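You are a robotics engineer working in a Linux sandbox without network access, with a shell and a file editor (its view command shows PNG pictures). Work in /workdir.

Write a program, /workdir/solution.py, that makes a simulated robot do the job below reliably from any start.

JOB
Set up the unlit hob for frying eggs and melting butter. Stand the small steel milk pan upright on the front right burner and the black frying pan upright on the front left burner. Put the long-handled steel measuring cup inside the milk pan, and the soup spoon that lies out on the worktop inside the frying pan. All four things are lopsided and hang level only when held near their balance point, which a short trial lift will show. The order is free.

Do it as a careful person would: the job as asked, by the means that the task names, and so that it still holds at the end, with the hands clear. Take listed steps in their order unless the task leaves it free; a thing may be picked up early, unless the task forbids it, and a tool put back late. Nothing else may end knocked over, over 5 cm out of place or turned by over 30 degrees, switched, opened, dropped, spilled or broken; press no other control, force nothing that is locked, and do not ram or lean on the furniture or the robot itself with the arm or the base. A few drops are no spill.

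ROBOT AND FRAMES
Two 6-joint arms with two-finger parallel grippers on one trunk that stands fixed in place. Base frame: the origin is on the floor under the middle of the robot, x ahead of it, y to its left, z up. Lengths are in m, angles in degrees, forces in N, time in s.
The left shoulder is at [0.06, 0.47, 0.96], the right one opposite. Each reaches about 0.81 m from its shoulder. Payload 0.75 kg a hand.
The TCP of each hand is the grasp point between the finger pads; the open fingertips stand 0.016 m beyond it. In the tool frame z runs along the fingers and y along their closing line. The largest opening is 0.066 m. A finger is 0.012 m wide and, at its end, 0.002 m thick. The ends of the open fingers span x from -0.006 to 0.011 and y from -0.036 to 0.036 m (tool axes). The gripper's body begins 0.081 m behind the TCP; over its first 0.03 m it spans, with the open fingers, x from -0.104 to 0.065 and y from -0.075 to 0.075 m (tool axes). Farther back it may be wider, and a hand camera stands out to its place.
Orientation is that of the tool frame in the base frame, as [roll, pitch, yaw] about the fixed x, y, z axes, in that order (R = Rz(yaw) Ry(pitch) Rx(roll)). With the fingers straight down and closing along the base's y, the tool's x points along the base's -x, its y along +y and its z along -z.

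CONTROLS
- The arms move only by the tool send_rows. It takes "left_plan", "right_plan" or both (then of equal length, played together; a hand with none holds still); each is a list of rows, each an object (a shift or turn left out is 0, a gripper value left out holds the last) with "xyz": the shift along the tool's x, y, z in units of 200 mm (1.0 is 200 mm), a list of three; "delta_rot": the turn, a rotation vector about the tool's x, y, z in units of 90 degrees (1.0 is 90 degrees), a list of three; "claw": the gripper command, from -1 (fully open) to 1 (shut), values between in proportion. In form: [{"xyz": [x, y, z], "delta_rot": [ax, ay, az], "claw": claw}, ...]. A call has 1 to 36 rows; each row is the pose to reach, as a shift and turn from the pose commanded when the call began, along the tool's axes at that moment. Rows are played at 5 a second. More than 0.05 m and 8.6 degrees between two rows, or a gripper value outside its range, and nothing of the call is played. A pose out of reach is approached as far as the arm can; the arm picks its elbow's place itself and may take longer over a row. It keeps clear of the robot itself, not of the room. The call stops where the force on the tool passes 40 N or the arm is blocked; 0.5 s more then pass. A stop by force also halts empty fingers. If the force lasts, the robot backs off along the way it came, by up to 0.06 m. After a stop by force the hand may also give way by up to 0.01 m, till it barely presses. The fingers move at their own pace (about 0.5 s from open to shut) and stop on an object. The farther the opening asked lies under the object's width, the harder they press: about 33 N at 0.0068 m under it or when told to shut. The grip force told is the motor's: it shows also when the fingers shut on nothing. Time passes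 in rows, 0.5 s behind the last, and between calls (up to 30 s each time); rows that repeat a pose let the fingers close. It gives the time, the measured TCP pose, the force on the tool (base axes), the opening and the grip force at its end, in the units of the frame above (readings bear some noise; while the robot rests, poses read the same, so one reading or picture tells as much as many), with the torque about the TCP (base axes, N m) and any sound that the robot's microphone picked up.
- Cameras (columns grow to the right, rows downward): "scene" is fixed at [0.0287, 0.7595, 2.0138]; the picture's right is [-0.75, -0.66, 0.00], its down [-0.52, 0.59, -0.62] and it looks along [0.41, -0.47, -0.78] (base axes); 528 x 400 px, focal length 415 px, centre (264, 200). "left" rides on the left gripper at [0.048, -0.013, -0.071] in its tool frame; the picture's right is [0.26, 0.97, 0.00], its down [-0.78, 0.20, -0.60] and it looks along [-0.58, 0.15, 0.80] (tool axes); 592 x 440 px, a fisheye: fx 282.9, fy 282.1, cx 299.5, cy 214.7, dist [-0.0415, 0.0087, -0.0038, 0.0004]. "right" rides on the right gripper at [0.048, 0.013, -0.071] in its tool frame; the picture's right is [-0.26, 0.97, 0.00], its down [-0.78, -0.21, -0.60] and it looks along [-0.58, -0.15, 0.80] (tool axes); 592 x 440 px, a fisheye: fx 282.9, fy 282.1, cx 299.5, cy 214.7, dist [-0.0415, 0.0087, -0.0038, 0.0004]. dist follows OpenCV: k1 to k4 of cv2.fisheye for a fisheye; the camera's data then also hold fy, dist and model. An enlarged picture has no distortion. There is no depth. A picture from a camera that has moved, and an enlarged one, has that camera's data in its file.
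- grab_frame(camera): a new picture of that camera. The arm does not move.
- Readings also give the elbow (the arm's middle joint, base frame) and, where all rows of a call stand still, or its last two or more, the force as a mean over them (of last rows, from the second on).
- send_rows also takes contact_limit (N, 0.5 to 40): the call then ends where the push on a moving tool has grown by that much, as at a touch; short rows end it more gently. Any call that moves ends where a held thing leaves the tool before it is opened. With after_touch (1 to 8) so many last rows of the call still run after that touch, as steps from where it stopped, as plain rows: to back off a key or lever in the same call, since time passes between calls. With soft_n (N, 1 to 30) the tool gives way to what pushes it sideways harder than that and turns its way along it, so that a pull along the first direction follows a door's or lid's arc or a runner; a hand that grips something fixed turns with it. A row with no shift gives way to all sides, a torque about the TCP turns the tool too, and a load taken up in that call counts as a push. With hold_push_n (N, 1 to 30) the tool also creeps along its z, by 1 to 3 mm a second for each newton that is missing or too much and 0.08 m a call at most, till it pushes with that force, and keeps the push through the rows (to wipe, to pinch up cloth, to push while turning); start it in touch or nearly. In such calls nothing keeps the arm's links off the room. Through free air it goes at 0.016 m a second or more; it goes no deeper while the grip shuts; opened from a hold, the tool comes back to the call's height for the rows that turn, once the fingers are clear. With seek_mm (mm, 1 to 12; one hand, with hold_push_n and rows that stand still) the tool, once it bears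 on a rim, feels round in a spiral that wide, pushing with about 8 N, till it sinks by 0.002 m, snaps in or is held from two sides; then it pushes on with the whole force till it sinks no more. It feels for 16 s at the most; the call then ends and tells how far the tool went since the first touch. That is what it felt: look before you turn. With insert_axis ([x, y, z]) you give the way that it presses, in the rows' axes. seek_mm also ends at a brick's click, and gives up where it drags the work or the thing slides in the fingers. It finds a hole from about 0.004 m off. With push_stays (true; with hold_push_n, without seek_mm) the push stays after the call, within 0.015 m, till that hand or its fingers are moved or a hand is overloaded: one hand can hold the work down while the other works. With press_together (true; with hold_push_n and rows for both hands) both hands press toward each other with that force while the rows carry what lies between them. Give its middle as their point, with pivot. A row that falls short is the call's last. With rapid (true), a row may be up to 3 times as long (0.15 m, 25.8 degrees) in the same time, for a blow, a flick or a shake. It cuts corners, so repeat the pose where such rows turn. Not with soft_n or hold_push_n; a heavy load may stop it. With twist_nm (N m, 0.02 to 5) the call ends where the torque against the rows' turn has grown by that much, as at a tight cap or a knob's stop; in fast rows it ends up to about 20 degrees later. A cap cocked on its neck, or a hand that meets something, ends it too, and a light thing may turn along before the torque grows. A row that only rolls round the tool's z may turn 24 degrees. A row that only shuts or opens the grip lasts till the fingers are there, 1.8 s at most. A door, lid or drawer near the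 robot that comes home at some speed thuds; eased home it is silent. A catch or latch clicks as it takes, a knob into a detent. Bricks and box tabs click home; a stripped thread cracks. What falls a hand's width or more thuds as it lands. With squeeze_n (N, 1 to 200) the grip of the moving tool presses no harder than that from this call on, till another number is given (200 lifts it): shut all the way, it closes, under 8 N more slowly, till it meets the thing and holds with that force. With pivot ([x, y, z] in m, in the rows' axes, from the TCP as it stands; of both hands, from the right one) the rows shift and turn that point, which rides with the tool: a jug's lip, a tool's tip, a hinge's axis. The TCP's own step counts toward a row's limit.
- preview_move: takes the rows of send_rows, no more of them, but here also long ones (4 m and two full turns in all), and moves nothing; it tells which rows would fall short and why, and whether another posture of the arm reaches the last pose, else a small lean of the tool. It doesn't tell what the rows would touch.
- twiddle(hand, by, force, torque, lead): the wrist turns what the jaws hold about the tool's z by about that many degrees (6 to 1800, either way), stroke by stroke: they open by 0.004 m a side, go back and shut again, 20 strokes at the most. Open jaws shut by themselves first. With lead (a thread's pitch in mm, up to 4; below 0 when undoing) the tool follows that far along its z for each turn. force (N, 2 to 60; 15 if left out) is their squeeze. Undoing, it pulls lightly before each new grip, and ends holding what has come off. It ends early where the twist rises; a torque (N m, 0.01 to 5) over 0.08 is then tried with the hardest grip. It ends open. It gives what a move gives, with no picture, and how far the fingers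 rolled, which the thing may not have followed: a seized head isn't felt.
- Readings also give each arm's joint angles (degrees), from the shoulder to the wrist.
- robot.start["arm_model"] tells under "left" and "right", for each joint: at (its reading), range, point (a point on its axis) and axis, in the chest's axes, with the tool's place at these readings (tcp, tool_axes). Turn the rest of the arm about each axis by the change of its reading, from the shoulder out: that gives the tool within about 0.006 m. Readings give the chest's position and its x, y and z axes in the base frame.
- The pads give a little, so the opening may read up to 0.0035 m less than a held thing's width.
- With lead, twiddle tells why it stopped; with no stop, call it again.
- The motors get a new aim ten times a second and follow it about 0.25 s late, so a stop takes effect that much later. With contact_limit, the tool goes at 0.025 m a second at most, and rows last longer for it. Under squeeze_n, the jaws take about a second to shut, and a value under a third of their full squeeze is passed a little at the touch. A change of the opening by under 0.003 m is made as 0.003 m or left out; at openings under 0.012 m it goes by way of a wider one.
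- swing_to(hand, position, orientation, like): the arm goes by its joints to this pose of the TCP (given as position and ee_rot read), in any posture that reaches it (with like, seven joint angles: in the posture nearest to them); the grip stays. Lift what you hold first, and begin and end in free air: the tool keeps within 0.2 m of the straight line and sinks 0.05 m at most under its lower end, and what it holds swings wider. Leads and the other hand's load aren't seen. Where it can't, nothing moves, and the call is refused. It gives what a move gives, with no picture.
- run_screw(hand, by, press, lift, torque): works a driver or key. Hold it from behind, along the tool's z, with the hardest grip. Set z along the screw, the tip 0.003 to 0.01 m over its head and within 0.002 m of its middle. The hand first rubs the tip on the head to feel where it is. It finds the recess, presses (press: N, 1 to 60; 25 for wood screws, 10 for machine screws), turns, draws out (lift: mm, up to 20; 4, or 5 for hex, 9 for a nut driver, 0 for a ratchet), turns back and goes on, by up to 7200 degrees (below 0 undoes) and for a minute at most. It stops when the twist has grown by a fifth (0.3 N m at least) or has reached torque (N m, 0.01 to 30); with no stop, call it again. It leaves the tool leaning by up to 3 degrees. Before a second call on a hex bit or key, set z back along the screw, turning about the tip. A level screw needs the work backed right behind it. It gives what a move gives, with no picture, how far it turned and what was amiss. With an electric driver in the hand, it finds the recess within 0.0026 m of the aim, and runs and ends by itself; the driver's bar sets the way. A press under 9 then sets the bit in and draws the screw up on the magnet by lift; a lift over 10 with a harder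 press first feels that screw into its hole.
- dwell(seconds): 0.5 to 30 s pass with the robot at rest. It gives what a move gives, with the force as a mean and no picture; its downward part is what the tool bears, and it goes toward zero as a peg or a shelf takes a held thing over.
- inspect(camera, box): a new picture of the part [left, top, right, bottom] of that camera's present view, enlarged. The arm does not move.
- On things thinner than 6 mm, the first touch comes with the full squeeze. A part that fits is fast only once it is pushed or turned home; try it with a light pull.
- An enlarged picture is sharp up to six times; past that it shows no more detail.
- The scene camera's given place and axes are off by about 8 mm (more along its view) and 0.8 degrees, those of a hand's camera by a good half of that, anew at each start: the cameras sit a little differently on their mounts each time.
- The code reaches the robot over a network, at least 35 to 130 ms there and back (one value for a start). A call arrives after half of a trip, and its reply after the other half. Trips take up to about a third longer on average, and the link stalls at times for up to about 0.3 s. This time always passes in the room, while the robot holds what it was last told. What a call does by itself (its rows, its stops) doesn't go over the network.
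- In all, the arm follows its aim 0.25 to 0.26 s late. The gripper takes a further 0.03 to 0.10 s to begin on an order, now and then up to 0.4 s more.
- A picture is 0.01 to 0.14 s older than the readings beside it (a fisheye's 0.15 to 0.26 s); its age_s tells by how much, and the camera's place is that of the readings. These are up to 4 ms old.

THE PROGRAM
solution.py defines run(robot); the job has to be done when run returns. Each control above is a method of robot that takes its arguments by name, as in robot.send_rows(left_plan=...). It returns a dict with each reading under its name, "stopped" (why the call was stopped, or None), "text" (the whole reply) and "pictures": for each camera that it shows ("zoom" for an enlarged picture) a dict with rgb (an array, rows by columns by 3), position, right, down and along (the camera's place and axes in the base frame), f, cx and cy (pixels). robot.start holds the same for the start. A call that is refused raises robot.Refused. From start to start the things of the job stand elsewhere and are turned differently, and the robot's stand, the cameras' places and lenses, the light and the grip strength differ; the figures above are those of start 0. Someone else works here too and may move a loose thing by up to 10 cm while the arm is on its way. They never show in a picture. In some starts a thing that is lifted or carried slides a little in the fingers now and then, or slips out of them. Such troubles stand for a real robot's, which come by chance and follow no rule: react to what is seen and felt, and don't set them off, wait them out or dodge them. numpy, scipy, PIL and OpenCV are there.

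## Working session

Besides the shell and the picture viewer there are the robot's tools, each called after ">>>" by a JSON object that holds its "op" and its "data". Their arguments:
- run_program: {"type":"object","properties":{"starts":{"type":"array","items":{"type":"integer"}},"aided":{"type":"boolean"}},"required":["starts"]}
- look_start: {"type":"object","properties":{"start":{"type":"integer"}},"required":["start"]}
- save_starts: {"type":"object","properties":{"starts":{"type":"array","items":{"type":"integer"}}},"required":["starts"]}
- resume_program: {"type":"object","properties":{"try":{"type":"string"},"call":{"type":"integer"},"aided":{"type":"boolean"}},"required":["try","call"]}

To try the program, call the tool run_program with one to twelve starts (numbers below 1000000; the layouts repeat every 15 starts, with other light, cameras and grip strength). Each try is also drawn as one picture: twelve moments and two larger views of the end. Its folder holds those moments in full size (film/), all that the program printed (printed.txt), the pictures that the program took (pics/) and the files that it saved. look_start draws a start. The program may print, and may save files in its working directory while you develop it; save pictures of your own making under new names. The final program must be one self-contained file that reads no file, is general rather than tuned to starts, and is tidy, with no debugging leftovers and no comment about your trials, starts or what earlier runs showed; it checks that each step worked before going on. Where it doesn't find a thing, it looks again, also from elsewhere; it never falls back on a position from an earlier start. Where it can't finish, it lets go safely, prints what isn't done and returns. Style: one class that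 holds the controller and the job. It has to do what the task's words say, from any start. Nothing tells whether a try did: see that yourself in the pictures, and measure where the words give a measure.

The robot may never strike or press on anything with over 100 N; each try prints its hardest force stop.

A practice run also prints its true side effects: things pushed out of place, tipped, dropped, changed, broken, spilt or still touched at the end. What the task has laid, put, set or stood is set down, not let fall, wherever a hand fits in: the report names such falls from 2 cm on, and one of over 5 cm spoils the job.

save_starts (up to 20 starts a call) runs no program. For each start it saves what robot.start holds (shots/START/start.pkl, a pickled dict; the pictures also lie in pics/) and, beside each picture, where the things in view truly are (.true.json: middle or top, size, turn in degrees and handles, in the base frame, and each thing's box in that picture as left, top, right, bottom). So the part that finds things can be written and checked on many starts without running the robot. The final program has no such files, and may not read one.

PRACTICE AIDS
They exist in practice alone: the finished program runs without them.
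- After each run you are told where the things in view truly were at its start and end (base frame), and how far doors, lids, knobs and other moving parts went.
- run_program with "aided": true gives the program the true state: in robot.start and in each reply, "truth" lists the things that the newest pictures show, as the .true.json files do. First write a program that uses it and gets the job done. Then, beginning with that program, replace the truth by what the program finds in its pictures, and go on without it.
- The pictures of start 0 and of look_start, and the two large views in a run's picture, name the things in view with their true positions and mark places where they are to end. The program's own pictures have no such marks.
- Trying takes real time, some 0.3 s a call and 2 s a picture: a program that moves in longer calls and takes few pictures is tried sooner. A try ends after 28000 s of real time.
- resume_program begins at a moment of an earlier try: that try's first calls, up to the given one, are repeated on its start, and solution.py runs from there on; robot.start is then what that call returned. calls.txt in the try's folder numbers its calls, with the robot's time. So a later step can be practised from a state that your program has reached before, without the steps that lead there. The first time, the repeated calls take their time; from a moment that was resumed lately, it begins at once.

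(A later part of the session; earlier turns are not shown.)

```bash
cd /workdir && cat src/b_core.py && cat build.sh final.sh
```

```text
class HobJob:
    """The controller of both arms and the job that they do."""

    def __init__(self, robot):
        self.robot = robot
        self.reading = robot.start
        self.outlines = {name: thing_outline(shape) for name, shape in SHAPES.items()}
        self.grasps = all_grasps()
        self.things = {}                # the last seen pose of each thing
        self.in_doubt = set(SHAPES)     # the things that may not be there any more
        self.load = None                # the thing that is gripped
        self.hob = None
        self.scene_error = np.zeros(6)
        self.speckle_map = None
        self.sidesteps = {hand: cycle(SIDESTEPS) for hand in SIDE}
        self.aim = {hand: self.read_pose(hand) for hand in SIDE}
        # Per arm: six joint offsets, the camera's error on its mount, the shift of its foot.
        self.arm_error = {hand: np.zeros(15) for hand in SIDE}
        self.fixes = {hand: [] for hand in SIDE}
        # Per joint: the lead of its aim in the middle of its friction.
        self.idle_lead = {hand: np.zeros(6) for hand in SIDE}

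    # ------------------------------------------------------------ the scene camera

    def scene_view(self, box):
        view = make_view(self.robot.inspect(camera="scene", box=box)["pictures"]["zoom"])
        view.pose = nudge(view.pose, self.scene_error)
        self.hide_arms(view)
        return view

    def hide_arms(self, view):
        cube = np.array(np.meshgrid(*[(-1, 1)] * 3)).reshape(3, -1).T
        for hand in SIDE:
            pose, elbow = self.true_pose(hand), self.reading[hand + "_elbow"]
            wrist, gripper = backed(pose, HAND_LENGTH)[:3, 3], backed(pose, 0.1)[:3, 3]
            for ends in ((SHOULDER[hand], elbow), (elbow, wrist), (wrist, gripper)):
                hide(view, np.vstack([end + 0.035 * cube for end in ends]))
            hide(view, apply(pose, cube * (0.08, 0.04, 0.015) - (0.02, 0, 0.095)))
            for finger in apply(pose, finger_sections(self.opening(hand))):
                hide(view, finger.reshape(-1, 3))

    def scene_close_up(self, points):
        """An enlarged scene picture around these points, or nothing if they are out of view."""
        whole = make_view(self.robot.start["pictures"]["scene"])
        pixels = project(whole, points, nudge(whole.pose, self.scene_error))
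        frame = np.array(whole.grey.shape[::-1])
        middle = (pixels.min(axis=0) + pixels.max(axis=0)) / 2
        if (middle < 0).any() or (middle > frame).any():
            return []
        half = frame * np.clip((np.ptp(pixels, axis=0) / frame).max() * 1.15, 0.2, 1.0) / 2
        middle = np.clip(middle, half, frame - half)
        return [self.scene_view([int(v) for v in np.r_[middle - half, middle + half]])]

    def scene_mosaic(self, zoom=3):
        """The whole scene picture, enlarged tile by tile and evened out in brightness."""
        mosaic = make_view(self.robot.grab_frame(camera="scene")["pictures"]["scene"])
        rows, columns = mosaic.grey.shape
        coarse = cv2.resize(mosaic.grey, None, fx=zoom, fy=zoom, interpolation=cv2.INTER_LINEAR)
        mosaic.pose = nudge(mosaic.pose, self.scene_error)
        mosaic.focal, mosaic.centre = mosaic.focal * zoom, (mosaic.centre + 0.5) * zoom - 0.5
        mosaic.grey, mosaic.clear = coarse.copy(), np.ones_like(coarse)
        for top in np.linspace(0, rows - rows / zoom, zoom).round().astype(int).tolist():
            for left in np.linspace(0, columns - columns / zoom, zoom).round().astype(int).tolist():
                tile = self.scene_view([left, top, left + columns // zoom, top + rows // zoom])
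                scale = mosaic.focal / tile.focal
                shift = mosaic.centre - scale * tile.centre - (zoom * left, zoom * top)
                place = np.s_[zoom * top:zoom * top + rows, zoom * left:zoom * left + columns]
                fine = cv2.warpAffine(tile.grey, np.c_[np.diag(scale), shift],
                                      coarse[place].shape[::-1], borderMode=cv2.BORDER_REPLICATE)
                mosaic.grey[place] = fine + blur(coarse[place] - fine, 8)
        self.hide_arms(mosaic)
        return mosaic

    def find_hob(self, view):
        """Fits the hob to the scene view and corrects that camera by it; tells if that worked."""
        outline = hob_outline()
        fits = [fit_hob(view, outline, scale) for scale in np.linspace(0.96, 1.05, 10)]
        score, camera, hob = max(fits, key=lambda fit: fit[0])
        if score >= 0.35:
            self.scene_error, self.hob, view.pose = gap(view.pose, camera), hob, camera
        return score >= 0.35

    def side_of(self, name):
        """Two corners of the worktop, from the hob's middle to the end of a hand's reach."""
        x, y = self.hob[:2, 3]
        right, left = sorted((y, SIDE[HAND[name]] * 0.95))
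        return np.r_[x + COUNTER_FRONT, right], np.r_[x + 0.25, left]

    def map_worktop(self, view):
        """Keeps the worktop's speckle, without the hob and what looks most like the pans."""
        view = copy_view(view, clear=view.clear.copy())
        front, back, half = HOB_PLATE
        hide(view, apply(self.hob, [(x, y, z) for x in (front, back) for y in (-half, half)
                                    for z in (0, GRATE - WORKTOP)]))
        for name in HOLDER.values():
            shape, worktop = SHAPES[name], make_pose(WORKTOP * UP)
            for _, place in ring_candidates([view], shape, *self.side_of(name), worktop)[:1]:
                hide(view, apply(place, np.r_[circle(*shape["rim"]), circle(*shape["floor"])]))
        self.speckle_map = speckle(view, MAP_CORNER, MAP_SIZE)
        front_row = int((self.hob[0, 3] + COUNTER_FRONT - MAP_CORNER[0]) / MAP_STEP)
        self.speckle_map[:max(front_row, 0)] = 0

    # ------------------------------------------------------------ where the hands truly are

    def read_pose(self, hand):
        rotation = Rotation.from_euler("xyz", self.reading[hand + "_ee_rot"], degrees=True)
        return make_pose(self.reading[hand + "_position"], rotation.as_matrix())

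    def opening(self, hand):
        return self.reading[hand + "_grip_width"]

    def true_pose(self, hand):
        pose = self.read_pose(hand)
        return nudge(pose, error_model(hand, pose) @ self.arm_error[hand])

    def as_read(self, hand, pose):
        """What the arm reads when its hand truly has this pose."""
        read = pose
        for _ in range(2):
            read = nudge(pose, -error_model(hand, read) @ self.arm_error[hand])
        return read

    def lag(self, hand):
        """How far the aim leads the hand; the soft joints turn it into force."""
        return gap(self.read_pose(hand), self.aim[hand])

    def match_speckle(self, view, reach):
        """Spots of the worktop where a view shows them, and where the map has them within reach."""
        half, cells = 14, 380
        padded, height = np.pad(self.speckle_map, cells), view.pose[2, 3] - WORKTOP
        below = view.pose[:2, 3] + 0.3 * height * view.pose[:2, 2]
        first = ((below - MAP_CORNER) / MAP_STEP).astype(int) - cells // 2
        first = np.clip(first, 50 - cells, np.array(MAP_SIZE) - 50)
        corner = MAP_CORNER + first * MAP_STEP
        pattern, span = speckle(view, corner, (cells, cells)), 2 * (half + reach) + 1
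        seen, mapped = [], []
        for i, j in product(range(half, cells - half, half), repeat=2):
            spot = corner + MAP_STEP * np.array([i, j])
            patch = pattern[i - half:i + half + 1, j - half:j + half + 1]
            if (patch == 0).mean() > 0.3 or np.linalg.norm(spot - view.pose[:2, 3]) > 2.5 * height:
                continue
            row, column = first + (i, j) + cells - half - reach
            shift = best_shift(padded[row:row + span, column:column + span], patch)
            if shift is not None:
                seen.append(np.r_[spot, WORKTOP])
                mapped.append(np.r_[spot + MAP_STEP * shift, WORKTOP])
        return np.array(seen), np.array(mapped)

    def locate_camera(self, view):
        """The pose of a hand's camera from the worktop's speckle, or None if too little is seen."""
        slack, best = np.r_[[0.02] * 3, [0.06] * 3], np.zeros(6)

        def errors(trial):
            return project(view, mapped[agree], nudge(view.pose, trial * slack)) - pixels[agree]

        def misfit(trial):
            return np.r_[2 * soften(errors(trial).ravel(), 0.7), trial]

        for reach in (36, 6, 3):
            guess = copy_view(view, pose=nudge(view.pose, best * slack))
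            seen, mapped = self.match_speckle(guess, reach)
            if len(seen) < 12:
                return None
            _, inliers = cv2.estimateAffine2D(1000 * seen[:, :2], 1000 * mapped[:, :2],
                                              ransacReprojThreshold=4, maxIters=5000)
            agree, pixels = inliers.ravel() > 0, project(guess, seen)
            best = least_squares(misfit, best).x
        good = np.linalg.norm(errors(best), axis=1) < 1.0
        return nudge(view.pose, best * slack) if good.sum() >= 40 and good.mean() > 0.7 else None

    def hand_view(self, hand, calibrate=False):
        """A new picture of a hand's camera at its true pose, with the fingers masked."""
        view = make_view(self.robot.grab_frame(camera=hand)["pictures"][hand])
        view.given, view.model = view.pose, error_model(hand, self.read_pose(hand), view.pose)
        view = self.corrected(hand, view)
        rows, columns = np.indices(view.grey.shape)
        off_centre = np.hypot(columns - view.centre[0], rows - view.centre[1])
        view.clear[off_centre > 0.98 * view.focal[0]] = 0
        for finger in apply(self.true_pose(hand), finger_sections(self.opening(hand))):
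            for k in range(len(FINGER) - 1):
                hide(view, finger[k:k + 2].reshape(-1, 3))
        view.clear = cv2.erode(view.clear, np.ones((9, 9)))
        located = self.locate_camera(view) if calibrate else None
        if located is not None:
            self.fixes[hand].append((view.model, gap(view.given, located)))
            self.fit_arm(hand)
        return self.corrected(hand, view)

    def corrected(self, hand, view):
        """A view of a hand's camera, posed by all that is known of the arm's errors by now."""
        return copy_view(view, pose=nudge(view.given, view.model @ self.arm_error[hand]))

    def fit_arm(self, hand):
        """Fits an arm's errors to all the places at which its camera has located itself."""
        slack = np.r_[[np.radians(2.0)] * 6, [0.005] * 3, [np.radians(0.5)] * 3, 0.01, 0.01, 0.002]
        noise = np.r_[[0.0007] * 3, [np.radians(0.15)] * 3]
        rows = np.vstack([model * slack / noise[:, None] for model, _ in self.fixes[hand]])
        wanted = np.concatenate([error / noise for _, error in self.fixes[hand]])
        start = np.linalg.solve(rows.T @ rows + np.eye(len(slack)), rows.T @ wanted)
        best = least_squares(lambda trial: np.r_[soften(rows @ trial - wanted, 4.0), trial], start)
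        self.arm_error[hand] = best.x * slack

    # ------------------------------------------------------------ moving

    def swing(self, hand, pose):
        """A free move by the joints, for an empty hand high up; if refused, the hand stays."""
        if pose[0, 3] * self.read_pose(hand)[0, 3] < 0:    # round the inner side of the shoulder
            self.swing_straight(hand, hand_pose((0.12, SIDE[hand] * 0.20, 1.15), -78 * SIDE[hand]))
        self.swing_straight(hand, pose)

    def swing_straight(self, hand, pose):
        angles = Rotation.from_matrix(pose[:3, :3]).as_euler("xyz", degrees=True)
        try:
            self.reading = self.robot.swing_to(hand=hand, position=pose[:3, 3].tolist(),
                                               orientation=angles.tolist(), like=EASY_POSTURE)
        except self.robot.Refused:
            return
        self.aim[hand] = self.read_pose(hand) if self.reading["stopped"] else pose

    def play(self, hand, poses):
        """Plays poses to aim at as rows; returns why the arm was stopped, or None."""
        for first in range(0, len(poses), 36):
            batch, back = poses[first:first + 36], np.linalg.inv(self.aim[hand])
            steps = [gap(np.eye(4), back @ pose) / ROW_UNITS for pose in batch]
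            rows = [{"xyz": step[:3].tolist(), "delta_rot": step[3:].tolist()} for step in steps]
            self.reading = self.robot.send_rows(**{hand + "_plan": rows})
            if self.reading["stopped"]:
                self.aim[hand] = self.read_pose(hand)
                return self.reading["stopped"]
            self.aim[hand] = batch[-1]
        return None

    def trace(self, hand, aims, speed):
        """Leads the aim through these poses, easing in and out; `speed` is the mean, in m/s."""
        aims = [self.aim[hand], *aims]
        marks = np.r_[0, np.cumsum(step_lengths(aims, 0.3) + 1e-9)]
        count = int(ROW_RATE * marks[-1] / speed) + 1
        eased = (1 - np.cos(np.pi * np.arange(1, count + 1) / count)) / 2
        poses = []
        for place in np.interp(marks[-1] * eased, marks, np.arange(len(marks))):
            k = min(int(place), len(aims) - 2)
            poses.append(nudge(aims[k], (place - k) * gap(aims[k], aims[k + 1])))
        return self.play(hand, poses)

    def follow(self, hand, poses, speed):
        """Takes the true hand along a way, aiming high enough for it not to sag under it."""
        lag = self.lag(hand)
        lag[:3] = max(lag[2], 0.012) * UP
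        return self.trace(hand, [nudge(self.as_read(hand, pose), lag) for pose in poses], speed)

    def correct(self, hand, error):
        """Moves the hand a little; a joint that turns back is first led through its friction."""
        joints = error_model(hand, self.read_pose(hand))[:, :6]
        lead, wanted = np.linalg.lstsq(joints, np.c_[self.lag(hand), error], rcond=1e-3)[0].T
        self.idle_lead[hand] = np.clip(self.idle_lead[hand], lead - FRICTION, lead + FRICTION)
        extra = self.idle_lead[hand] + FRICTION * np.sign(wanted) - lead
        ready = nudge(self.aim[hand], joints @ (extra * (np.abs(wanted) > np.radians(0.2))))
        return self.trace(hand, [ready, nudge(ready, error)], 0.06)

    def move(self, hand, target, tolerance=0.003, patience=np.inf):
        """Takes the true hand a short way to a pose; returns why it fell short, or None.

        It corrects what the soft joints leave. If the hand stands still through corrections of
        more than `patience` in all, it is touching something, and these are taken back.
        """
        error, unfollowed = gap(self.true_pose(hand), target), np.zeros(6)
        for _ in range(6):
            if max(np.linalg.norm(error[:3]), 0.1 * np.linalg.norm(error[3:])) < tolerance:
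                break
            if self.correct(hand, 0.9 * error):
                return self.reading["stopped"]
            before, error = error, gap(self.true_pose(hand), target)
            still = np.linalg.norm(before[:3] - error[:3]) < 0.0015
            unfollowed = still * (unfollowed + 0.9 * before)
            if np.linalg.norm(unfollowed[:3]) > patience:
                self.trace(hand, [nudge(self.aim[hand], -unfollowed)], 0.06)
                return "blocked" if np.linalg.norm(error[:3]) > 0.005 else None
        return None

    def grip(self, hand, opening, rows=2):
        claw = 1 - 2 * opening / FULL_OPENING
        self.reading = self.robot.send_rows(**{hand + "_plan": [{"claw": claw}] * rows})

    def park(self, hand):
        """Swings an arm behind its shoulder, where it hides nothing from the scene camera."""
        self.swing(hand, hand_pose((-0.29, SIDE[hand] * 0.34, 1.17), -160 * SIDE[hand]))
#!/bin/bash
cd /workdir/src
cat a_geom.py a_plan.py b_core.py c_plan.py d_job.py dev_tools.py trace.py "$@" > ../solution.py
python3 -m pyflakes ../solution.py 2>/dev/null | head; python3 -c "import sys; sys.path.insert(0,'..'); import solution"
#!/bin/bash
cd /workdir/src; cat a_geom.py a_plan.py b_core.py c_plan.py d_job.py e_run.py > ../solution.py; cd ..; python3 -c "import solution"; md5sum solution.py
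```

```bash
cd /workdir && ls runs/035* && for d in runs/035*; do echo $d; ls $d; done; cat src/trace.py src/provoke.py
```

```text
runs/035_start76:
calls.txt
film
film.png
fits.pkl
log.pkl
pics
printed.txt
say.txt
solution.py

runs/035_start78:
calls.txt
film
film.png
fits.pkl
log.pkl
pics
printed.txt
say.txt
solution.py

runs/035_start82:
calls.txt
film
film.png
fits.pkl
log.pkl
pics
printed.txt
say.txt
solution.py
runs/035_start76
calls.txt
film
film.png
fits.pkl
log.pkl
pics
printed.txt
say.txt
solution.py
runs/035_start78
calls.txt
film
film.png
fits.pkl
log.pkl
pics
printed.txt
say.txt
solution.py
runs/035_start82
calls.txt
film
film.png
fits.pkl
log.pkl
pics
printed.txt
say.txt
solution.py

import traceback
class Traced(HobJob):
    depth = 0
    def W(s):
        b = s.robot.truth.get('front left burner')
        if b is None or s.hob is None: return None
        return s.hob @ np.linalg.inv(make_pose([b['top'][0], b['top'][1] - 0.225, WORKTOP]))
    def err(s, name):
        t = s.robot.truth.get(name); W = s.W()
        if t is None or W is None or name not in s.things: return ''
        p = s.things[name]; c = apply(p, np.r_[-np.array(OFF[name][:2]) * (-1 if name == 'soup spoon' else 1), HALF[name]])
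        dy = np.degrees(wrap(yaw_of(np.linalg.inv(W) @ p) - np.radians(t['yaw'] + (180 if name == 'soup spoon' else 0))))
        return 'err %s yaw %.1f tilt %.1f/%s truth %s' % (np.round(1000 * (c - apply(W, t['centre'])), 1).tolist(), dy, tilt_of(p), t['tilt'], t['centre'] + [t['yaw']] + t['foot_top_z'])
    def state(s, hand):
        r = s.reading
        return '#%d t %.0f at %s lag %s F %s open %.4f' % (len(s.robot.log) - 1, r['t'], np.round(s.true_pose(hand)[:3, 3], 4).tolist(), mm(s.lag(hand)), r[hand + '_contact_force'], s.opening(hand))
    def play(s, hand, poses, **k):
        r = HobJob.play(s, hand, poses, **k); say('      play', len(poses), s.state(hand), r or ''); 
        if r: print('STOP', s.reading['t'], r[:70])
        return r
    def let_go(s, hand, opening):
        s.robot.inspect(camera='scene', box=[0, 0, 528, 400])
        for n, t in s.robot.truth.items():
            if HAND.get(n) == hand: say('  before opening', n, t['centre'], t['yaw'], 'tilt', t['tilt'], s.state(hand))
        HobJob.let_go(s, hand, opening)
    def grip(s, hand, opening, rows=2):
        HobJob.grip(s, hand, opening, rows); say('      grip', opening, s.state(hand))
    def plan(s, name):
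        p = HobJob.plan(s, name)
        if p is None: say('PLAN', name, None); print('no plan', name); return p
        c = p.grasp.contact
        say('PLAN', name, 'r %.3f az %4.0f tilt %2.0f' % (np.hypot(*c[:2]), np.degrees(np.arctan2(c[1], c[0])), 180 - tilt_of(p.grasp.pose)), 'yaw %4.0f>%4.0f' % (np.degrees(yaw_of(s.things[name])), np.degrees(yaw_of(p.goal))), 'cost %.2f' % p.cost)
        return p
    def fit_arm(s, hand):
        m, e = s.fixes[hand][-1]; before = e - m @ s.arm_error[hand]; HobJob.fit_arm(s, hand)
        say('    fix', len(s.fixes[hand]), mm(before), 'mount', mm(s.arm_error[hand][6:12]))
    def keep(s, kind, name, views, prior, extra=None):
        small = [SimpleNamespace(**{**vars(v), 'grey': v.grey.astype(np.float16), 'clear': v.clear > 0.5, 'edges': None}) for v in views]
        FITS.append(dict(kind=kind, name=name, views=small, prior=prior, n=len(s.robot.log) - 1, truth=s.robot.truth.get(name), W=s.W(), hand=s.true_pose(HAND[name]), things=dict(s.things), hob=s.hob, extra=extra))
    def glance(s, name, *a):
        v = HobJob.glance(s, name, *a); s.keep('track' if not s.load else 'held' if s.load.name == name else 'still', name, v, s.things[name], s.load and dict(vars(s.load))); return v
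FITS = []
SCORES = []
def _wrap_score(f):
    def g(*a):
        v = f(*a); SCORES.append(round(v, 2)); return v
    return g
visible_score = _wrap_score(visible_score)
_so = search_outline
def search_outline(*a, **k):
    r = _so(*a, **k); SCORES.append([round(x[0], 2) for x in r]); return r
def _wrap(n):
    def f(s, *a):
        name = a[0] if a and isinstance(a[0], str) else s.load.name
        if n in ('reach', 'lift', 'carry', 'set_down', 'look_for', 'try_to_place', 'give_up_load'): say(' >', n, name)
        if n == 'search': s.keep('search', name, a[1] if len(a[1]) < 4 else [], s.things.get(name), a[2:])
        SCORES.clear(); t0 = time.process_time()
        r = getattr(HobJob, n)(s, *a)
        ok = r is None or bool(r)
        say('  <', n, name, 'ok' if ok else 'FAIL', list(SCORES), '#%d' % (len(s.robot.log) - 1), s.err(name), 'slide %.0f droop %s' % (1000 * apply(s.load.held - s.load.gripped, s.load.grasp.contact)[2], np.degrees(s.droop()).round().tolist()) if s.load else '', 'cpu %.1f' % (time.process_time() - t0))
        if not ok and n != 'try_to_place': print('fail', n, name, 't', round(s.reading['t']))
        SCORES.clear()
        return r
    setattr(Traced, n, f)
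for n in ('search', 'track', 'firmly_held', 'reach', 'lift', 'carry', 'set_down', 'look_for', 'try_to_place', 'stands_still', 'give_up_load'): _wrap(n)
HALF = {'frying pan': 0.038, 'milk pan': 0.049, 'measuring cup': 0.026, 'soup spoon': 0.009}
def PICK(name, grasps): return grasps
def run(robot):
    rec = Recorder(robot)
    try: Traced(rec).run()
    except Exception: print(traceback.format_exc()[-900:]); say(traceback.format_exc())
    finally: dump(rec); pickle.dump(FITS, open('fits.pkl', 'wb'))

class Provoked(Traced):
    done = None
    def follow(s, hand, poses, speed):
        r = Traced.follow(s, hand, poses, speed)
        if s.done is None: s.done = set(); s.rng = np.random.default_rng(int(1e4 * abs(s.robot.start['left_position'][1] + s.robot.start['right_position'][0]))); s.share = dict(zip(SHAPES, s.rng.uniform(0.15, 1.0, 4)))
        if s.load and s.load.name not in s.done:
            n = s.load.name; p = s.true_pose(hand) @ s.load.held
            d = abs(apply(np.linalg.inv(s.hob), p[:3, 3])[1]) - 0.332
            if n not in HOLDER and d < s.share[n] * SHAPES[n]['floor'][0] + 0.01:
                s.done.add(n); say('PROVOKE', n, 'd %.3f z %.3f' % (d, p[2, 3])); print('provoke', n, 'd %.3f z %.3f' % (d, p[2, 3]))
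                s.grip(hand, 0.012 if n == 'milk pan' else 0.02, 5); s.grip(hand, 0, 4)
        return r
    def try_to_place(s, name):
        if name in HOLDER: raise Done()
        return Traced.try_to_place(s, name)
    def serve(s, hand):
        try: Traced.serve(s, hand)
        except Done:
            s.rise(hand); s.park(hand)
            if hand == 'right': raise
class Done(Exception): pass
def run(robot):
    rec = Recorder(robot)
    try: Provoked(rec).run()
    except Done: pass
    except Exception: print(traceback.format_exc()[-900:]); say(traceback.format_exc())
    finally: dump(rec); pickle.dump(FITS, open('fits.pkl', 'wb'))
```

```bash
cd /workdir && grep -n "give_up_load" -B14 -A32 runs/035_start76/say.txt | cut -c1-260 | head -90
```

```text
17-  < track frying pan ok [0.63] #33 err [1.1, 2.6, -0.2] yaw 0.1 tilt 0.0/0 truth [0.55, 0.497, 0.948, 90.0, 0.91, 0.986]  cpu 0.1
18-      play 3 #34 t 45 at [0.4801, 0.5382, 0.9775] lag [1.8 -2.2 0.4 | -0.3 -0.4 -0.1] F [1.7, 2.7, 6.9] open 0.0279 
19-      play 1 #35 t 46 at [0.4829, 0.5357, 0.9697] lag [1.5 -2.1 1.1 | -0.4 -0.5 -0.1] F [1.3, 3.4, 6.6] open 0.0279 
20-      play 3 #36 t 47 at [0.4909, 0.5252, 0.9484] lag [1.4 -2.7 0.5 | -0.4 -0.3 -0.2] F [2.4, 2.9, 7.1] open 0.0279 
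21-      play 1 #37 t 48 at [0.4918, 0.5233, 0.9447] lag [1.1 -2.8 2.2 | -0.0 -0.3 -0.0] F [-2.2, 0.1, 3.8] open 0.0279 
22-  < track frying pan ok [0.62] #39 err [1.2, 2.7, -0.5] yaw 0.1 tilt 0.0/0 truth [0.55, 0.497, 0.948, 90.0, 0.91, 0.986]  cpu 0.1
23-      play 2 #40 t 49 at [0.4956, 0.5182, 0.9345] lag [0.1 -2.8 1.5 | 0.1 -0.1 0.2] F [2.8, 2.9, 6.2] open 0.0279 
24-  < reach frying pan ok [] #40 err [1.2, 2.7, -0.5] yaw 0.1 tilt 0.0/0 truth [0.55, 0.497, 0.948, 90.0, 0.91, 0.986]  cpu 0.3
25- > lift frying pan
26-      grip 0 #41 t 51 at [0.4957, 0.5177, 0.9341] lag [-0.0 -2.3 1.9 | 0.2 -0.5 -0.3] F [-3.7, -0.1, 4.9] open 0.0032
27-      play 3 #42 t 52 at [0.4923, 0.5181, 0.942] lag [5.6 -2.1 27.5 | 0.6 -3.7 0.2] F [3.9, 1.4, -13.5] open 0.0034 
28-      play 2 #43 t 53 at [0.4942, 0.5171, 0.9611] lag [3.6 -1.2 25.5 | 0.3 -3.2 0.1] F [-3.4, -0.2, -14.0] open 0.0032 
29-  < firmly_held frying pan FAIL [0.25, 0.17, 0.3, 0.1, 0.18, 0.32, 0.3, 0.6, 0.56, 0.06, 0.19, 0.06, 0.13] #45 err [0.5, 1.3, 0.9] yaw 0.2 tilt 2.0/2 truth [0.553, 0.489, 0.953, 90.0, 0.907, 1.0] slide 20 droop [-1.0, -1.0, 0.0] cpu 1.1
30-  < lift frying pan FAIL [] #45 err [0.5, 1.3, 0.9] yaw 0.2 tilt 2.0/2 truth [0.553, 0.489, 0.953, 90.0, 0.907, 1.0] slide 20 droop [-1.0, -1.0, 0.0] cpu 1.2
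31: > give_up_load frying pan
32-      play 2 #46 t 55 at [0.4945, 0.5171, 0.9616] lag [1.4 -1.8 11.0 | -0.2 -1.7 0.3] F [7.2, 2.2, 0.0] open 0.0032 
33-      play 1 #47 t 56 at [0.4936, 0.5171, 0.9592] lag [2.2 -1.8 8.4 | -0.4 -1.4 0.5] F [5.2, 1.3, 0.7] open 0.0029 
34-      play 1 #48 t 57 at [0.4938, 0.5173, 0.9558] lag [2.2 -2.1 6.7 | -0.5 -1.3 0.7] F [-0.1, -0.7, 3.1] open 0.0029 
35-      play 1 #49 t 58 at [0.4938, 0.5177, 0.9546] lag [2.4 -2.6 6.0 | -0.7 -1.1 0.6] F [2.6, 2.0, 4.0] open 0.0027 
36:  < give_up_load frying pan ok [] #49 err [0.2, 1.9, -1.4] yaw 0.2 tilt 2.0/1 truth [0.553, 0.489, 0.949, 90.0, 0.909, 0.988] slide 20 droop [-1.0, -1.0, 0.0] cpu 0.0
37-  before opening frying pan [0.553, 0.489, 0.948] 90.0 tilt 1 #50 t 58 at [0.4938, 0.5177, 0.9546] lag [2.4 -2.6 6.0 | -0.7 -1.1 0.6] F [2.6, 2.0, 4.0] open 0.0027
38-  before opening soup spoon [0.42, 0.6, 0.919] 0.0 tilt 0 #50 t 58 at [0.4938, 0.5177, 0.9546] lag [2.4 -2.6 6.0 | -0.7 -1.1 0.6] F [2.6, 2.0, 4.0] open 0.0027
39-      grip 0.028 #51 t 59 at [0.4947, 0.5168, 0.955] lag [1.6 -1.6 5.7 | -0.1 -1.0 0.1] F [-3.3, -1.6, 2.2] open 0.0277
40-      play 6 #52 t 61 at [0.4749, 0.5445, 1.0043] lag [1.1 1.5 17.8 | 0.9 -2.3 0.2] F [-0.3, -2.0, -9.4] open 0.0277 
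41-  < try_to_place frying pan FAIL [] #52 err [1.2, 1.9, -0.4] yaw 0.2 tilt 2.0/0 truth [0.552, 0.489, 0.948, 90.0, 0.91, 0.986]  cpu 1.6
42- > look_for frying pan
43-      grip 0.066 #53 t 62 at [0.4748, 0.5451, 1.0051] lag [1.1 0.9 16.9 | 0.9 -2.4 -0.1] F [1.0, -1.0, -7.7] open 0.0657
44-      play 14 #54 t 66 at [0.4585, 0.546, 1.1134] lag [-5.4 -1.6 13.4 | 0.4 -2.2 -0.3] F [19.2, 3.4, 9.9] open 0.0657 
45-    fix 6 [-0.5 0.3 0.9 | -0.1 -0.1 0.1] mount [-5.6 0.8 4.4 | 0.8 0.3 -0.1]
46-      play 11 #56 t 69 at [0.4623, 0.431, 1.1113] lag [-4.3 -1.5 12.0 | -0.3 -1.9 -0.1] F [10.2, -0.6, 5.0] open 0.0657 
47-    fix 7 [-1.4 -0.8 -1.5 | 0.3 -0.2 0.1] mount [-5.4 0.8 4.8 | 0.8 0.2 -0.1]
48-  < search frying pan ok [[0.52, 0.26, 0.25], [], [0.46, 0.44, 0.47, 0.46, 0.46, 0.32, 0.46]] #58 err [1.9, 0.9, 0.0] yaw 0.3 tilt 0.0/0 truth [0.552, 0.489, 0.948, 90.0, 0.91, 0.986]  cpu 9.7
49-  < look_for frying pan ok [] #58 err [1.9, 0.9, 0.0] yaw 0.3 tilt 0.0/0 truth [0.552, 0.489, 0.948, 90.0, 0.91, 0.986]  cpu 10.6
50- > try_to_place frying pan
51-PLAN frying pan r 0.110 az   35 tilt 33 yaw   90>  90 cost 1.27
52- > reach frying pan
53-      grip 0.028 #59 t 80 at [0.4616, 0.4294, 1.1117] lag [-3.9 -0.2 11.8 | -0.2 -1.7 0.0] F [9.3, -0.2, 4.3] open 0.0277
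54-      play 8 #60 t 82 at [0.4779, 0.5367, 1.0012] lag [-0.4 -0.3 1.5 | -0.4 -0.6 0.0] F [2.9, 0.6, 6.5] open 0.0277 
55-      play 1 #61 t 83 at [0.4777, 0.5364, 0.9921] lag [-0.3 -0.1 1.2 | -0.1 -0.3 0.2] F [2.5, 0.9, 5.8] open 0.0277 
56-  < track frying pan ok [0.61] #63 err [1.5, 2.5, -0.4] yaw 0.6 tilt 0.0/0 truth [0.552, 0.489, 0.948, 90.0, 0.91, 0.986]  cpu 0.1
57-      play 2 #64 t 84 at [0.4829, 0.5293, 0.9712] lag [0.6 -1.8 1.1 | 0.0 -0.5 0.1] F [1.7, 2.3, 6.3] open 0.0277 
58-      play 1 #65 t 85 at [0.4848, 0.5269, 0.9687] lag [0.4 -1.8 1.9 | 0.1 -0.5 -0.1] F [1.2, 2.3, 6.1] open 0.0277 
59-      play 3 #66 t 86 at [0.4922, 0.5146, 0.9473] lag [0.7 -0.7 1.5 | -0.0 -0.4 -0.3] F [2.4, 3.2, 7.2] open 0.0277 
60-  < track frying pan ok [0.61] #68 err [1.7, 2.6, -0.7] yaw 0.7 tilt 0.0/0 truth [0.552, 0.489, 0.948, 90.0, 0.91, 0.986]  cpu 0.1
61-      play 2 #69 t 88 at [0.495, 0.5098, 0.9341] lag [0.9 -1.6 1.9 | -0.2 -0.7 -0.1] F [0.8, 2.0, 5.3] open 0.0277 
62-      play 1 #70 t 88 at [0.4968, 0.5078, 0.9345] lag [1.7 -0.3 2.9 | -0.0 -0.6 0.3] F [-0.9, 0.6, 5.8] open 0.0277 
63-  < reach frying pan ok [] #70 err [1.7, 2.6, -0.7] yaw 0.7 tilt 0.0/0 truth [0.552, 0.489, 0.948, 90.0, 0.91, 0.986]  cpu 0.3
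64- > lift frying pan
65-      grip 0 #71 t 90 at [0.4979, 0.5074, 0.9346] lag [0.6 0.1 2.8 | 0.3 -0.8 -0.6] F [1.1, 2.1, 7.0] open 0.0034
66-      play 3 #72 t 91 at [0.4933, 0.5069, 0.9472] lag [5.6 0.5 23.8 | 0.4 -3.1 0.2] F [-2.0, -0.6, -11.7] open 0.0071 
67-      play 2 #73 t 92 at [0.4936, 0.5079, 0.954] lag [5.2 -0.5 29.3 | 0.4 -3.9 0.2] F [-0.7, -0.2, -16.4] open 0.0034 
68-      play 1 #74 t 93 at [0.4941, 0.5078, 0.9597] lag [4.9 -0.4 29.5 | 0.5 -4.0 0.2] F [0.9, 0.0, -15.6] open 0.0034 
69-  < firmly_held frying pan ok [0.55, 0.14, 0.58, 0.11, 0.58] #76 err [0.1, 0.9, 1.3] yaw -0.3 tilt 3.0/3 truth [0.553, 0.481, 0.958, 87.0, 0.909, 1.006] slide 12 droop [-2.0, 1.0, 4.0] cpu 0.4
70-  < lift frying pan ok [] #76 err [0.1, 0.9, 1.3] yaw -0.3 tilt 3.0/3 truth [0.553, 0.481, 0.958, 87.0, 0.909, 1.006] slide 12 droop [-2.0, 1.0, 4.0] cpu 0.5
71- > carry frying pan
72-      play 2 #77 t 94 at [0.4928, 0.5117, 0.9775] lag [-0.2 -2.5 24.1 | -0.2 -3.3 0.4] F [17.3, 4.0, -7.6] open 0.0034 
73-  < firmly_held frying pan FAIL [0.56] #79 err [1.7, 1.8, 0.6] yaw -0.4 tilt 0.9/1 truth [0.551, 0.484, 0.979, 87.0, 0.939, 1.019] slide 13 droop [-2.0, 1.0, 4.0] cpu 0.1
74-  < carry frying pan FAIL [] #79 err [1.7, 1.8, 0.6] yaw -0.4 tilt 0.9/1 truth [0.551, 0.484, 0.979, 87.0, 0.939, 1.019] slide 13 droop [-2.0, 1.0, 4.0] cpu 0.2
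75: > give_up_load frying pan
76-      play 3 #80 t 96 at [0.4899, 0.5106, 0.9687] lag [3.3 -1.3 8.1 | -0.5 -1.7 0.5] F [2.3, 1.0, 1.9] open 0.0036 
77-      play 2 #81 t 97 at [0.4906, 0.5113, 0.9547] lag [3.3 -1.7 8.4 | -0.5 -1.3 0.5] F [2.5, 1.1, 1.6] open 0.0036 
78-      play 1 #82 t 98 at [0.4919, 0.5119, 0.9496] lag [3.3 -2.0 8.1 | -0.3 -1.5 0.3] F [-0.7, 1.3, 0.9] open 0.0036 
79-      play 1 #83 t 98 at [0.4928, 0.5118, 0.9459] lag [1.8 -2.4 4.9 | -0.3 -0.8 -0.2] F [1.2, 4.3, 7.0] open 0.0034 
80-      play 1 #84 t 99 at [0.493, 0.5118, 0.9457] lag [1.6 -2.5 3.1 | -0.2 -0.7 -0.4] F [-1.7, 2.4, 6.6] open 0.0034 
81-      play 1 #85 t 100 at [0.493, 0.5119, 0.9454] lag [1.4 -2.6 1.6 | -0.0 -0.5 -0.7] F [-8.1, 1.1, 5.6] open 0.0032 
82:  < give_up_load frying pan ok [] #85 err [1.1, 2.7, -0.1] yaw 0.2 tilt 1.1/1 truth [0.552, 0.484, 0.948, 87.0, 0.906, 0.991] slide 13 droop [-2.0, 1.0, 4.0] cpu 0.0
83-  before opening frying pan [0.552, 0.484, 0.949] 87.0 tilt 1 #86 t 100 at [0.493, 0.5119, 0.9454] lag [1.4 -2.6 1.6 | -0.0 -0.5 -0.7] F [-8.1, 1.1, 5.6] open 0.0032
84-  before opening soup spoon [0.42, 0.6, 0.919] 0.0 tilt 0 #86 t 100 at [0.493, 0.5119, 0.9454] lag [1.4 -2.6 1.6 | -0.0 -0.5 -0.7] F [-8.1, 1.1, 5.6] open 0.0032
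85-      grip 0.028 #87 t 102 at [0.493, 0.5103, 0.9438] lag [1.4 -1.0 3.2 | 0.0 -0.6 -0.3] F [-2.6, 1.0, 4.5] open 0.0281
86-      play 7 #88 t 104 at [0.4709, 0.5393, 0.9916] lag [1.0 1.8 17.5 | 1.0 -2.1 0.2] F [-0.7, -1.4, -8.1] open 0.0281 
87-  < try_to_place frying pan FAIL [] #88 err [1.1, 2.7, -0.1] yaw 1.2 tilt 1.1/0 truth [0.552, 0.484, 0.948, 86.0, 0.91, 0.986]  cpu 1.1
88- > look_for frying pan
89-      grip 0.066 #89 t 105 at [0.4711, 0.54, 0.9922] lag [0.7 1.1 16.9 | 0.9 -2.3 -0.2] F [-0.6, -1.7, -8.8] open 0.0659
90-      play 15 #90 t 108 at [0.4602, 0.5419, 1.1136] lag [-5.4 -1.4 13.2 | 0.4 -2.2 -0.5] F [19.0, 3.2, 10.3] open 0.0659 
91-    fix 8 [-0.5 0.5 1.1 | -0.1 -0.1 0.1] mount [-5.3 0.9 5.0 | 0.8 0.2 -0.1]
92-      play 11 #92 t 112 at [0.4629, 0.4259, 1.1109] lag [-4.3 -0.5 12.2 | -0.3 -1.9 0.3] F [12.9, -2.0, 7.6] open 0.0659 
93-    fix 9 [-0.9 -1.0 -1.8 | 0.3 -0.1 0.1] mount [-5.1 0.9 5.3 | 0.8 0.1 -0.1]
94-  < search frying pan ok [[0.54, 0.28, 0.24], [], [0.48, 0.45, 0.48, 0.48, 0.48, 0.48, 0.48]] #94 err [1.7, 0.5, 0.0] yaw 0.4 tilt 0.0/0 truth [0.552, 0.484, 0.948, 86.0, 0.91, 0.986]  cpu 9.9
95-  < look_for frying pan ok [] #94 err [1.7, 0.5, 0.0] yaw 0.4 tilt 0.0/0 truth [0.552, 0.484, 0.948, 86.0, 0.91, 0.986]  cpu 10.7
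96- > try_to_place frying pan
97-PLAN frying pan r 0.110 az   45 tilt 33 yaw   87>  90 cost 1.70
98- > reach frying pan
99-      grip 0.028 #95 t 123 at [0.4621, 0.4254, 1.1112] lag [-3.7 -0.1 12.0 | -0.4 -1.7 -0.1] F [10.2, -0.3, 4.5] open 0.0279
100-      play 8 #96 t 125 at [0.4582, 0.5208, 1.0027] lag [1.6 0.6 0.1 | -0.2 -0.5 0.2] F [1.2, 0.0, 6.8] open 0.0279 
101-      play 1 #97 t 126 at [0.4601, 0.522, 0.9922] lag [0.9 -0.0 -0.4 | -0.1 -0.1 0.1] F [2.5, 3.3, 5.0] open 0.0279 
102-  < track frying pan ok [0.65] #99 err [1.6, 2.2, -0.8] yaw 0.7 tilt 0.0/0 truth [0.552, 0.484, 0.948, 86.0, 0.91, 0.986]  cpu 0.1
103-      play 3 #100 t 127 at [0.4671, 0.5149, 0.969] lag [0.9 -1.4 0.8 | -0.2 -0.2 0.0] F [1.6, 2.0, 6.9] open 0.0279 
104-      play 3 #101 t 128 at [0.477, 0.5031, 0.9459] lag [1.0 -1.7 0.6 | -0.2 -0.4 -0.2] F [2.4, 2.4, 6.9] open 0.0279 
105-  < track frying pan ok [0.63] #103 err [1.5, 1.5, -0.3] yaw 0.6 tilt 0.0/0 truth [0.552, 0.484, 0.948, 86.0, 0.91, 0.986]  cpu 0.1
106-      play 2 #104 t 130 at [0.4819, 0.496, 0.9363] lag [1.1 -1.3 -0.3 | -0.2 -0.5 -0.2] F [1.8, 2.3, 6.4] open 0.0279 
```

```bash
cd /workdir && grep -n "> give_up_load" -B14 -A30 runs/035_start82/say.txt | cut -c1-420 | head -70
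```

```text
93-      grip 0.038 #102 t 109 at [0.3036, 0.5596, 1.1202] lag [0.4 0.9 1.8 | 0.2 -0.4 -0.1] F [-2.0, -1.5, 1.5] open 0.0377
94-      play 11 #103 t 112 at [0.3585, 0.4977, 0.9985] lag [0.8 -0.7 -0.6 | 0.2 -0.2 -0.5] F [0.7, -1.5, 5.9] open 0.0377 
95-      play 2 #104 t 113 at [0.3568, 0.4969, 0.9858] lag [2.1 -0.3 -1.2 | 0.2 -0.3 -0.4] F [0.2, -0.2, 6.4] open 0.0377 
96-  < track soup spoon ok [0.67] #106 err [-0.1, -1.1, -0.2] yaw -0.2 tilt 0.0/0 truth [0.367, 0.53, 0.919, 86.0, 0.91, 0.928]  cpu 0.1
97-      play 3 #107 t 114 at [0.3574, 0.5083, 0.9649] lag [2.5 2.0 -0.0 | 0.1 -0.5 -0.1] F [0.3, -1.8, 5.4] open 0.0377 
98-      play 1 #108 t 115 at [0.3593, 0.5107, 0.9642] lag [2.9 2.5 1.1 | 0.1 -0.4 -0.2] F [-4.0, -0.6, 2.5] open 0.0377 
99-      play 3 #109 t 116 at [0.3616, 0.5272, 0.9433] lag [-0.1 1.9 -0.1 | 0.1 -0.3 -0.3] F [0.9, -2.8, 6.0] open 0.0377 
100-  < track soup spoon ok [0.56] #111 err [0.0, -1.2, -1.4] yaw -0.3 tilt 0.0/0 truth [0.367, 0.53, 0.919, 86.0, 0.91, 0.928]  cpu 0.1
101-      play 2 #112 t 118 at [0.36, 0.5339, 0.9308] lag [1.3 1.7 -1.0 | 0.2 -0.2 -0.2] F [1.0, -2.0, 5.6] open 0.0377 
102-  < reach soup spoon ok [] #112 err [0.0, -1.2, -1.4] yaw -0.3 tilt 0.0/0 truth [0.367, 0.53, 0.919, 86.0, 0.91, 0.928]  cpu 0.3
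103- > lift soup spoon
104-      grip 0 #113 t 119 at [0.3605, 0.5349, 0.9302] lag [0.7 0.7 -0.5 | -0.0 -0.0 -0.2] F [1.9, -3.6, 8.5] open 0.0048
105-      play 3 #114 t 121 at [0.3598, 0.5345, 0.9489] lag [0.0 0.0 0.0 | 0.0 0.0 0.0] F [-1.6, 1.9, -3.1] open 0.0000 stopped in row 3 (left hand): the held thing left the tool; the commanded pose is now the measured one
106-  < lift soup spoon FAIL [] #114 err [3.0, 3.8, -1.4] yaw 0.7 tilt 0.0/4 truth [0.364, 0.525, 0.919, 85.0, 0.909, 0.93] slide 0 droop [0.0, 0.0, 0.0] cpu 0.0
107: > give_up_load soup spoon
108-      play 2 #115 t 122 at [0.3599, 0.5349, 0.9441] lag [-2.4 0.1 -8.0 | -0.1 1.1 0.1] F [3.8, -2.8, 11.5] open 0.0000 
109-      play 1 #116 t 123 at [0.363, 0.5352, 0.9432] lag [-5.6 -0.2 -14.6 | -0.6 2.5 0.7] F [5.6, -4.5, 23.8] open 0.0000 
110-      play 1 #117 t 124 at [0.3632, 0.5353, 0.9431] lag [-7.7 -0.7 -21.5 | -0.9 3.5 0.9] F [-4.1, -3.9, 30.2] open 0.0000 
111-      play 1 #118 t 125 at [0.3578, 0.5339, 0.9261] lag [-4.6 0.0 -11.1 | -0.5 1.8 0.6] F [0.8, -2.9, 17.8] open 0.0000 
112-  < give_up_load soup spoon ok [] #118 err [29.4, 1.7, -6.0] yaw -16.7 tilt 1.5/2 truth [0.335, 0.527, 0.919, 102.0, 0.909, 0.929] slide 0 droop [0.0, 0.0, 0.0] cpu 0.0
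113-  before opening frying pan [0.583, 0.266, 0.995] 90.0 tilt 0 #119 t 125 at [0.3578, 0.5339, 0.9261] lag [-4.6 0.0 -11.1 | -0.5 1.8 0.6] F [0.8, -2.9, 17.8] open 0.0000
114-  before opening soup spoon [0.338, 0.528, 0.919] 102.0 tilt 17 #119 t 125 at [0.3578, 0.5339, 0.9261] lag [-4.6 0.0 -11.1 | -0.5 1.8 0.6] F [0.8, -2.9, 17.8] open 0.0000
115-      grip 0.038 #120 t 126 at [0.3531, 0.5349, 0.9276] lag [0.1 -1.2 -12.6 | -0.6 1.3 -0.1] F [-1.7, -0.6, 2.0] open 0.0270
116-      play 8 #121 t 128 at [0.3525, 0.4987, 0.9966] lag [0.6 -1.1 -3.8 | -1.1 0.0 0.1] F [1.5, 1.5, -8.7] open 0.0270 
117-  < try_to_place soup spoon FAIL [] #121 err [45.4, 0.7, -6.0] yaw -12.7 tilt 1.5/13 truth [0.319, 0.528, 0.919, 98.0, 0.904, 0.934]  cpu 0.7
118- > look_for soup spoon
119-      grip 0.066 #122 t 130 at [0.3528, 0.4983, 0.998] lag [0.4 -0.7 -5.2 | -1.1 0.3 0.0] F [1.2, 0.1, -6.1] open 0.0659
120-      play 22 #123 t 135 at [0.3029, 0.5405, 1.1318] lag [4.7 2.0 -9.6 | -0.6 1.4 -0.1] F [-8.8, -3.1, -9.7] open 0.0659 
121-    fix 8 [-0.5 0.3 -0.6 | -0.1 -0.1 0.2] mount [2.7 1.0 -1.4 | 0.3 -0.0 0.0]
122-      play 12 #125 t 139 at [0.3122, 0.4913, 1.1365] lag [4.7 1.0 -14.5 | -0.8 1.8 0.2] F [-0.1, 0.1, 6.4] open 0.0659 
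123-    fix 9 [-0.3 0.2 1.3 | 0.0 0.0 0.0] mount [2.7 1.0 -1.4 | 0.3 -0.0 0.0]
124-  < search soup spoon ok [[0.66, 0.33, 0.26], [], [0.48, 0.0, 0.45]] #127 err [0.2, -0.9, -0.0] yaw 1.2 tilt 0.0/13 truth [0.319, 0.528, 0.919, 98.0, 0.904, 0.934]  cpu 1.6
125-  < look_for soup spoon ok [] #127 err [0.2, -0.9, -0.0] yaw 1.2 tilt 0.0/13 truth [0.319, 0.528, 0.919, 98.0, 0.904, 0.934]  cpu 2.5
126- > try_to_place soup spoon
127-PLAN soup spoon r 0.050 az    0 tilt 25 yaw  -81> -30 cost 0.94
128- > reach soup spoon
129-      grip 0.038 #128 t 142 at [0.312, 0.4906, 1.1356] lag [4.8 1.6 -13.4 | -0.6 1.6 0.2] F [-1.1, -1.4, 2.6] open 0.0377
130-      play 25 #129 t 148 at [0.305, 0.5649, 1.0183] lag [0.8 0.7 -15.2 | -0.9 1.8 0.0] F [1.0, -1.4, 6.1] open 0.0377 
131-      play 3 #130 t 149 at [0.3077, 0.5676, 0.9916] lag [-0.7 -0.5 -15.4 | -1.0 1.8 0.2] F [1.1, 0.5, 6.4] open 0.0377 
132-  < track soup spoon ok [0.63] #132 err [-0.2, 0.7, 2.7] yaw 1.8 tilt 0.0/13 truth [0.319, 0.528, 0.919, 98.0, 0.904, 0.934]  cpu 0.1
133-      play 3 #133 t 151 at [0.3065, 0.5595, 0.9726] lag [-0.3 -2.0 -10.8 | -0.4 0.9 0.4] F [5.0, 5.3, 3.1] open 0.0377 
134-      play 3 #134 t 152 at [0.3101, 0.5472, 0.9445] lag [-1.5 -2.0 -13.4 | -0.8 1.8 0.4] F [0.1, 1.4, 6.6] open 0.0377 
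135-  < track soup spoon ok [0.49] #136 err [1.5, -0.9, 0.9] yaw 1.2 tilt 0.0/13 truth [0.319, 0.528, 0.919, 98.0, 0.904, 0.934]  cpu 0.1
136-      play 2 #137 t 154 at [0.3117, 0.5406, 0.9309] lag [-3.0 -3.7 -13.7 | -0.9 1.7 0.1] F [0.4, 1.9, 5.7] open 0.0377 
137-      play 1 #138 t 155 at [0.3106, 0.5382, 0.9287] lag [-1.6 -2.5 -6.5 | 0.1 0.4 -0.1] F [10.6, 7.8, -0.8] open 0.0377 
```

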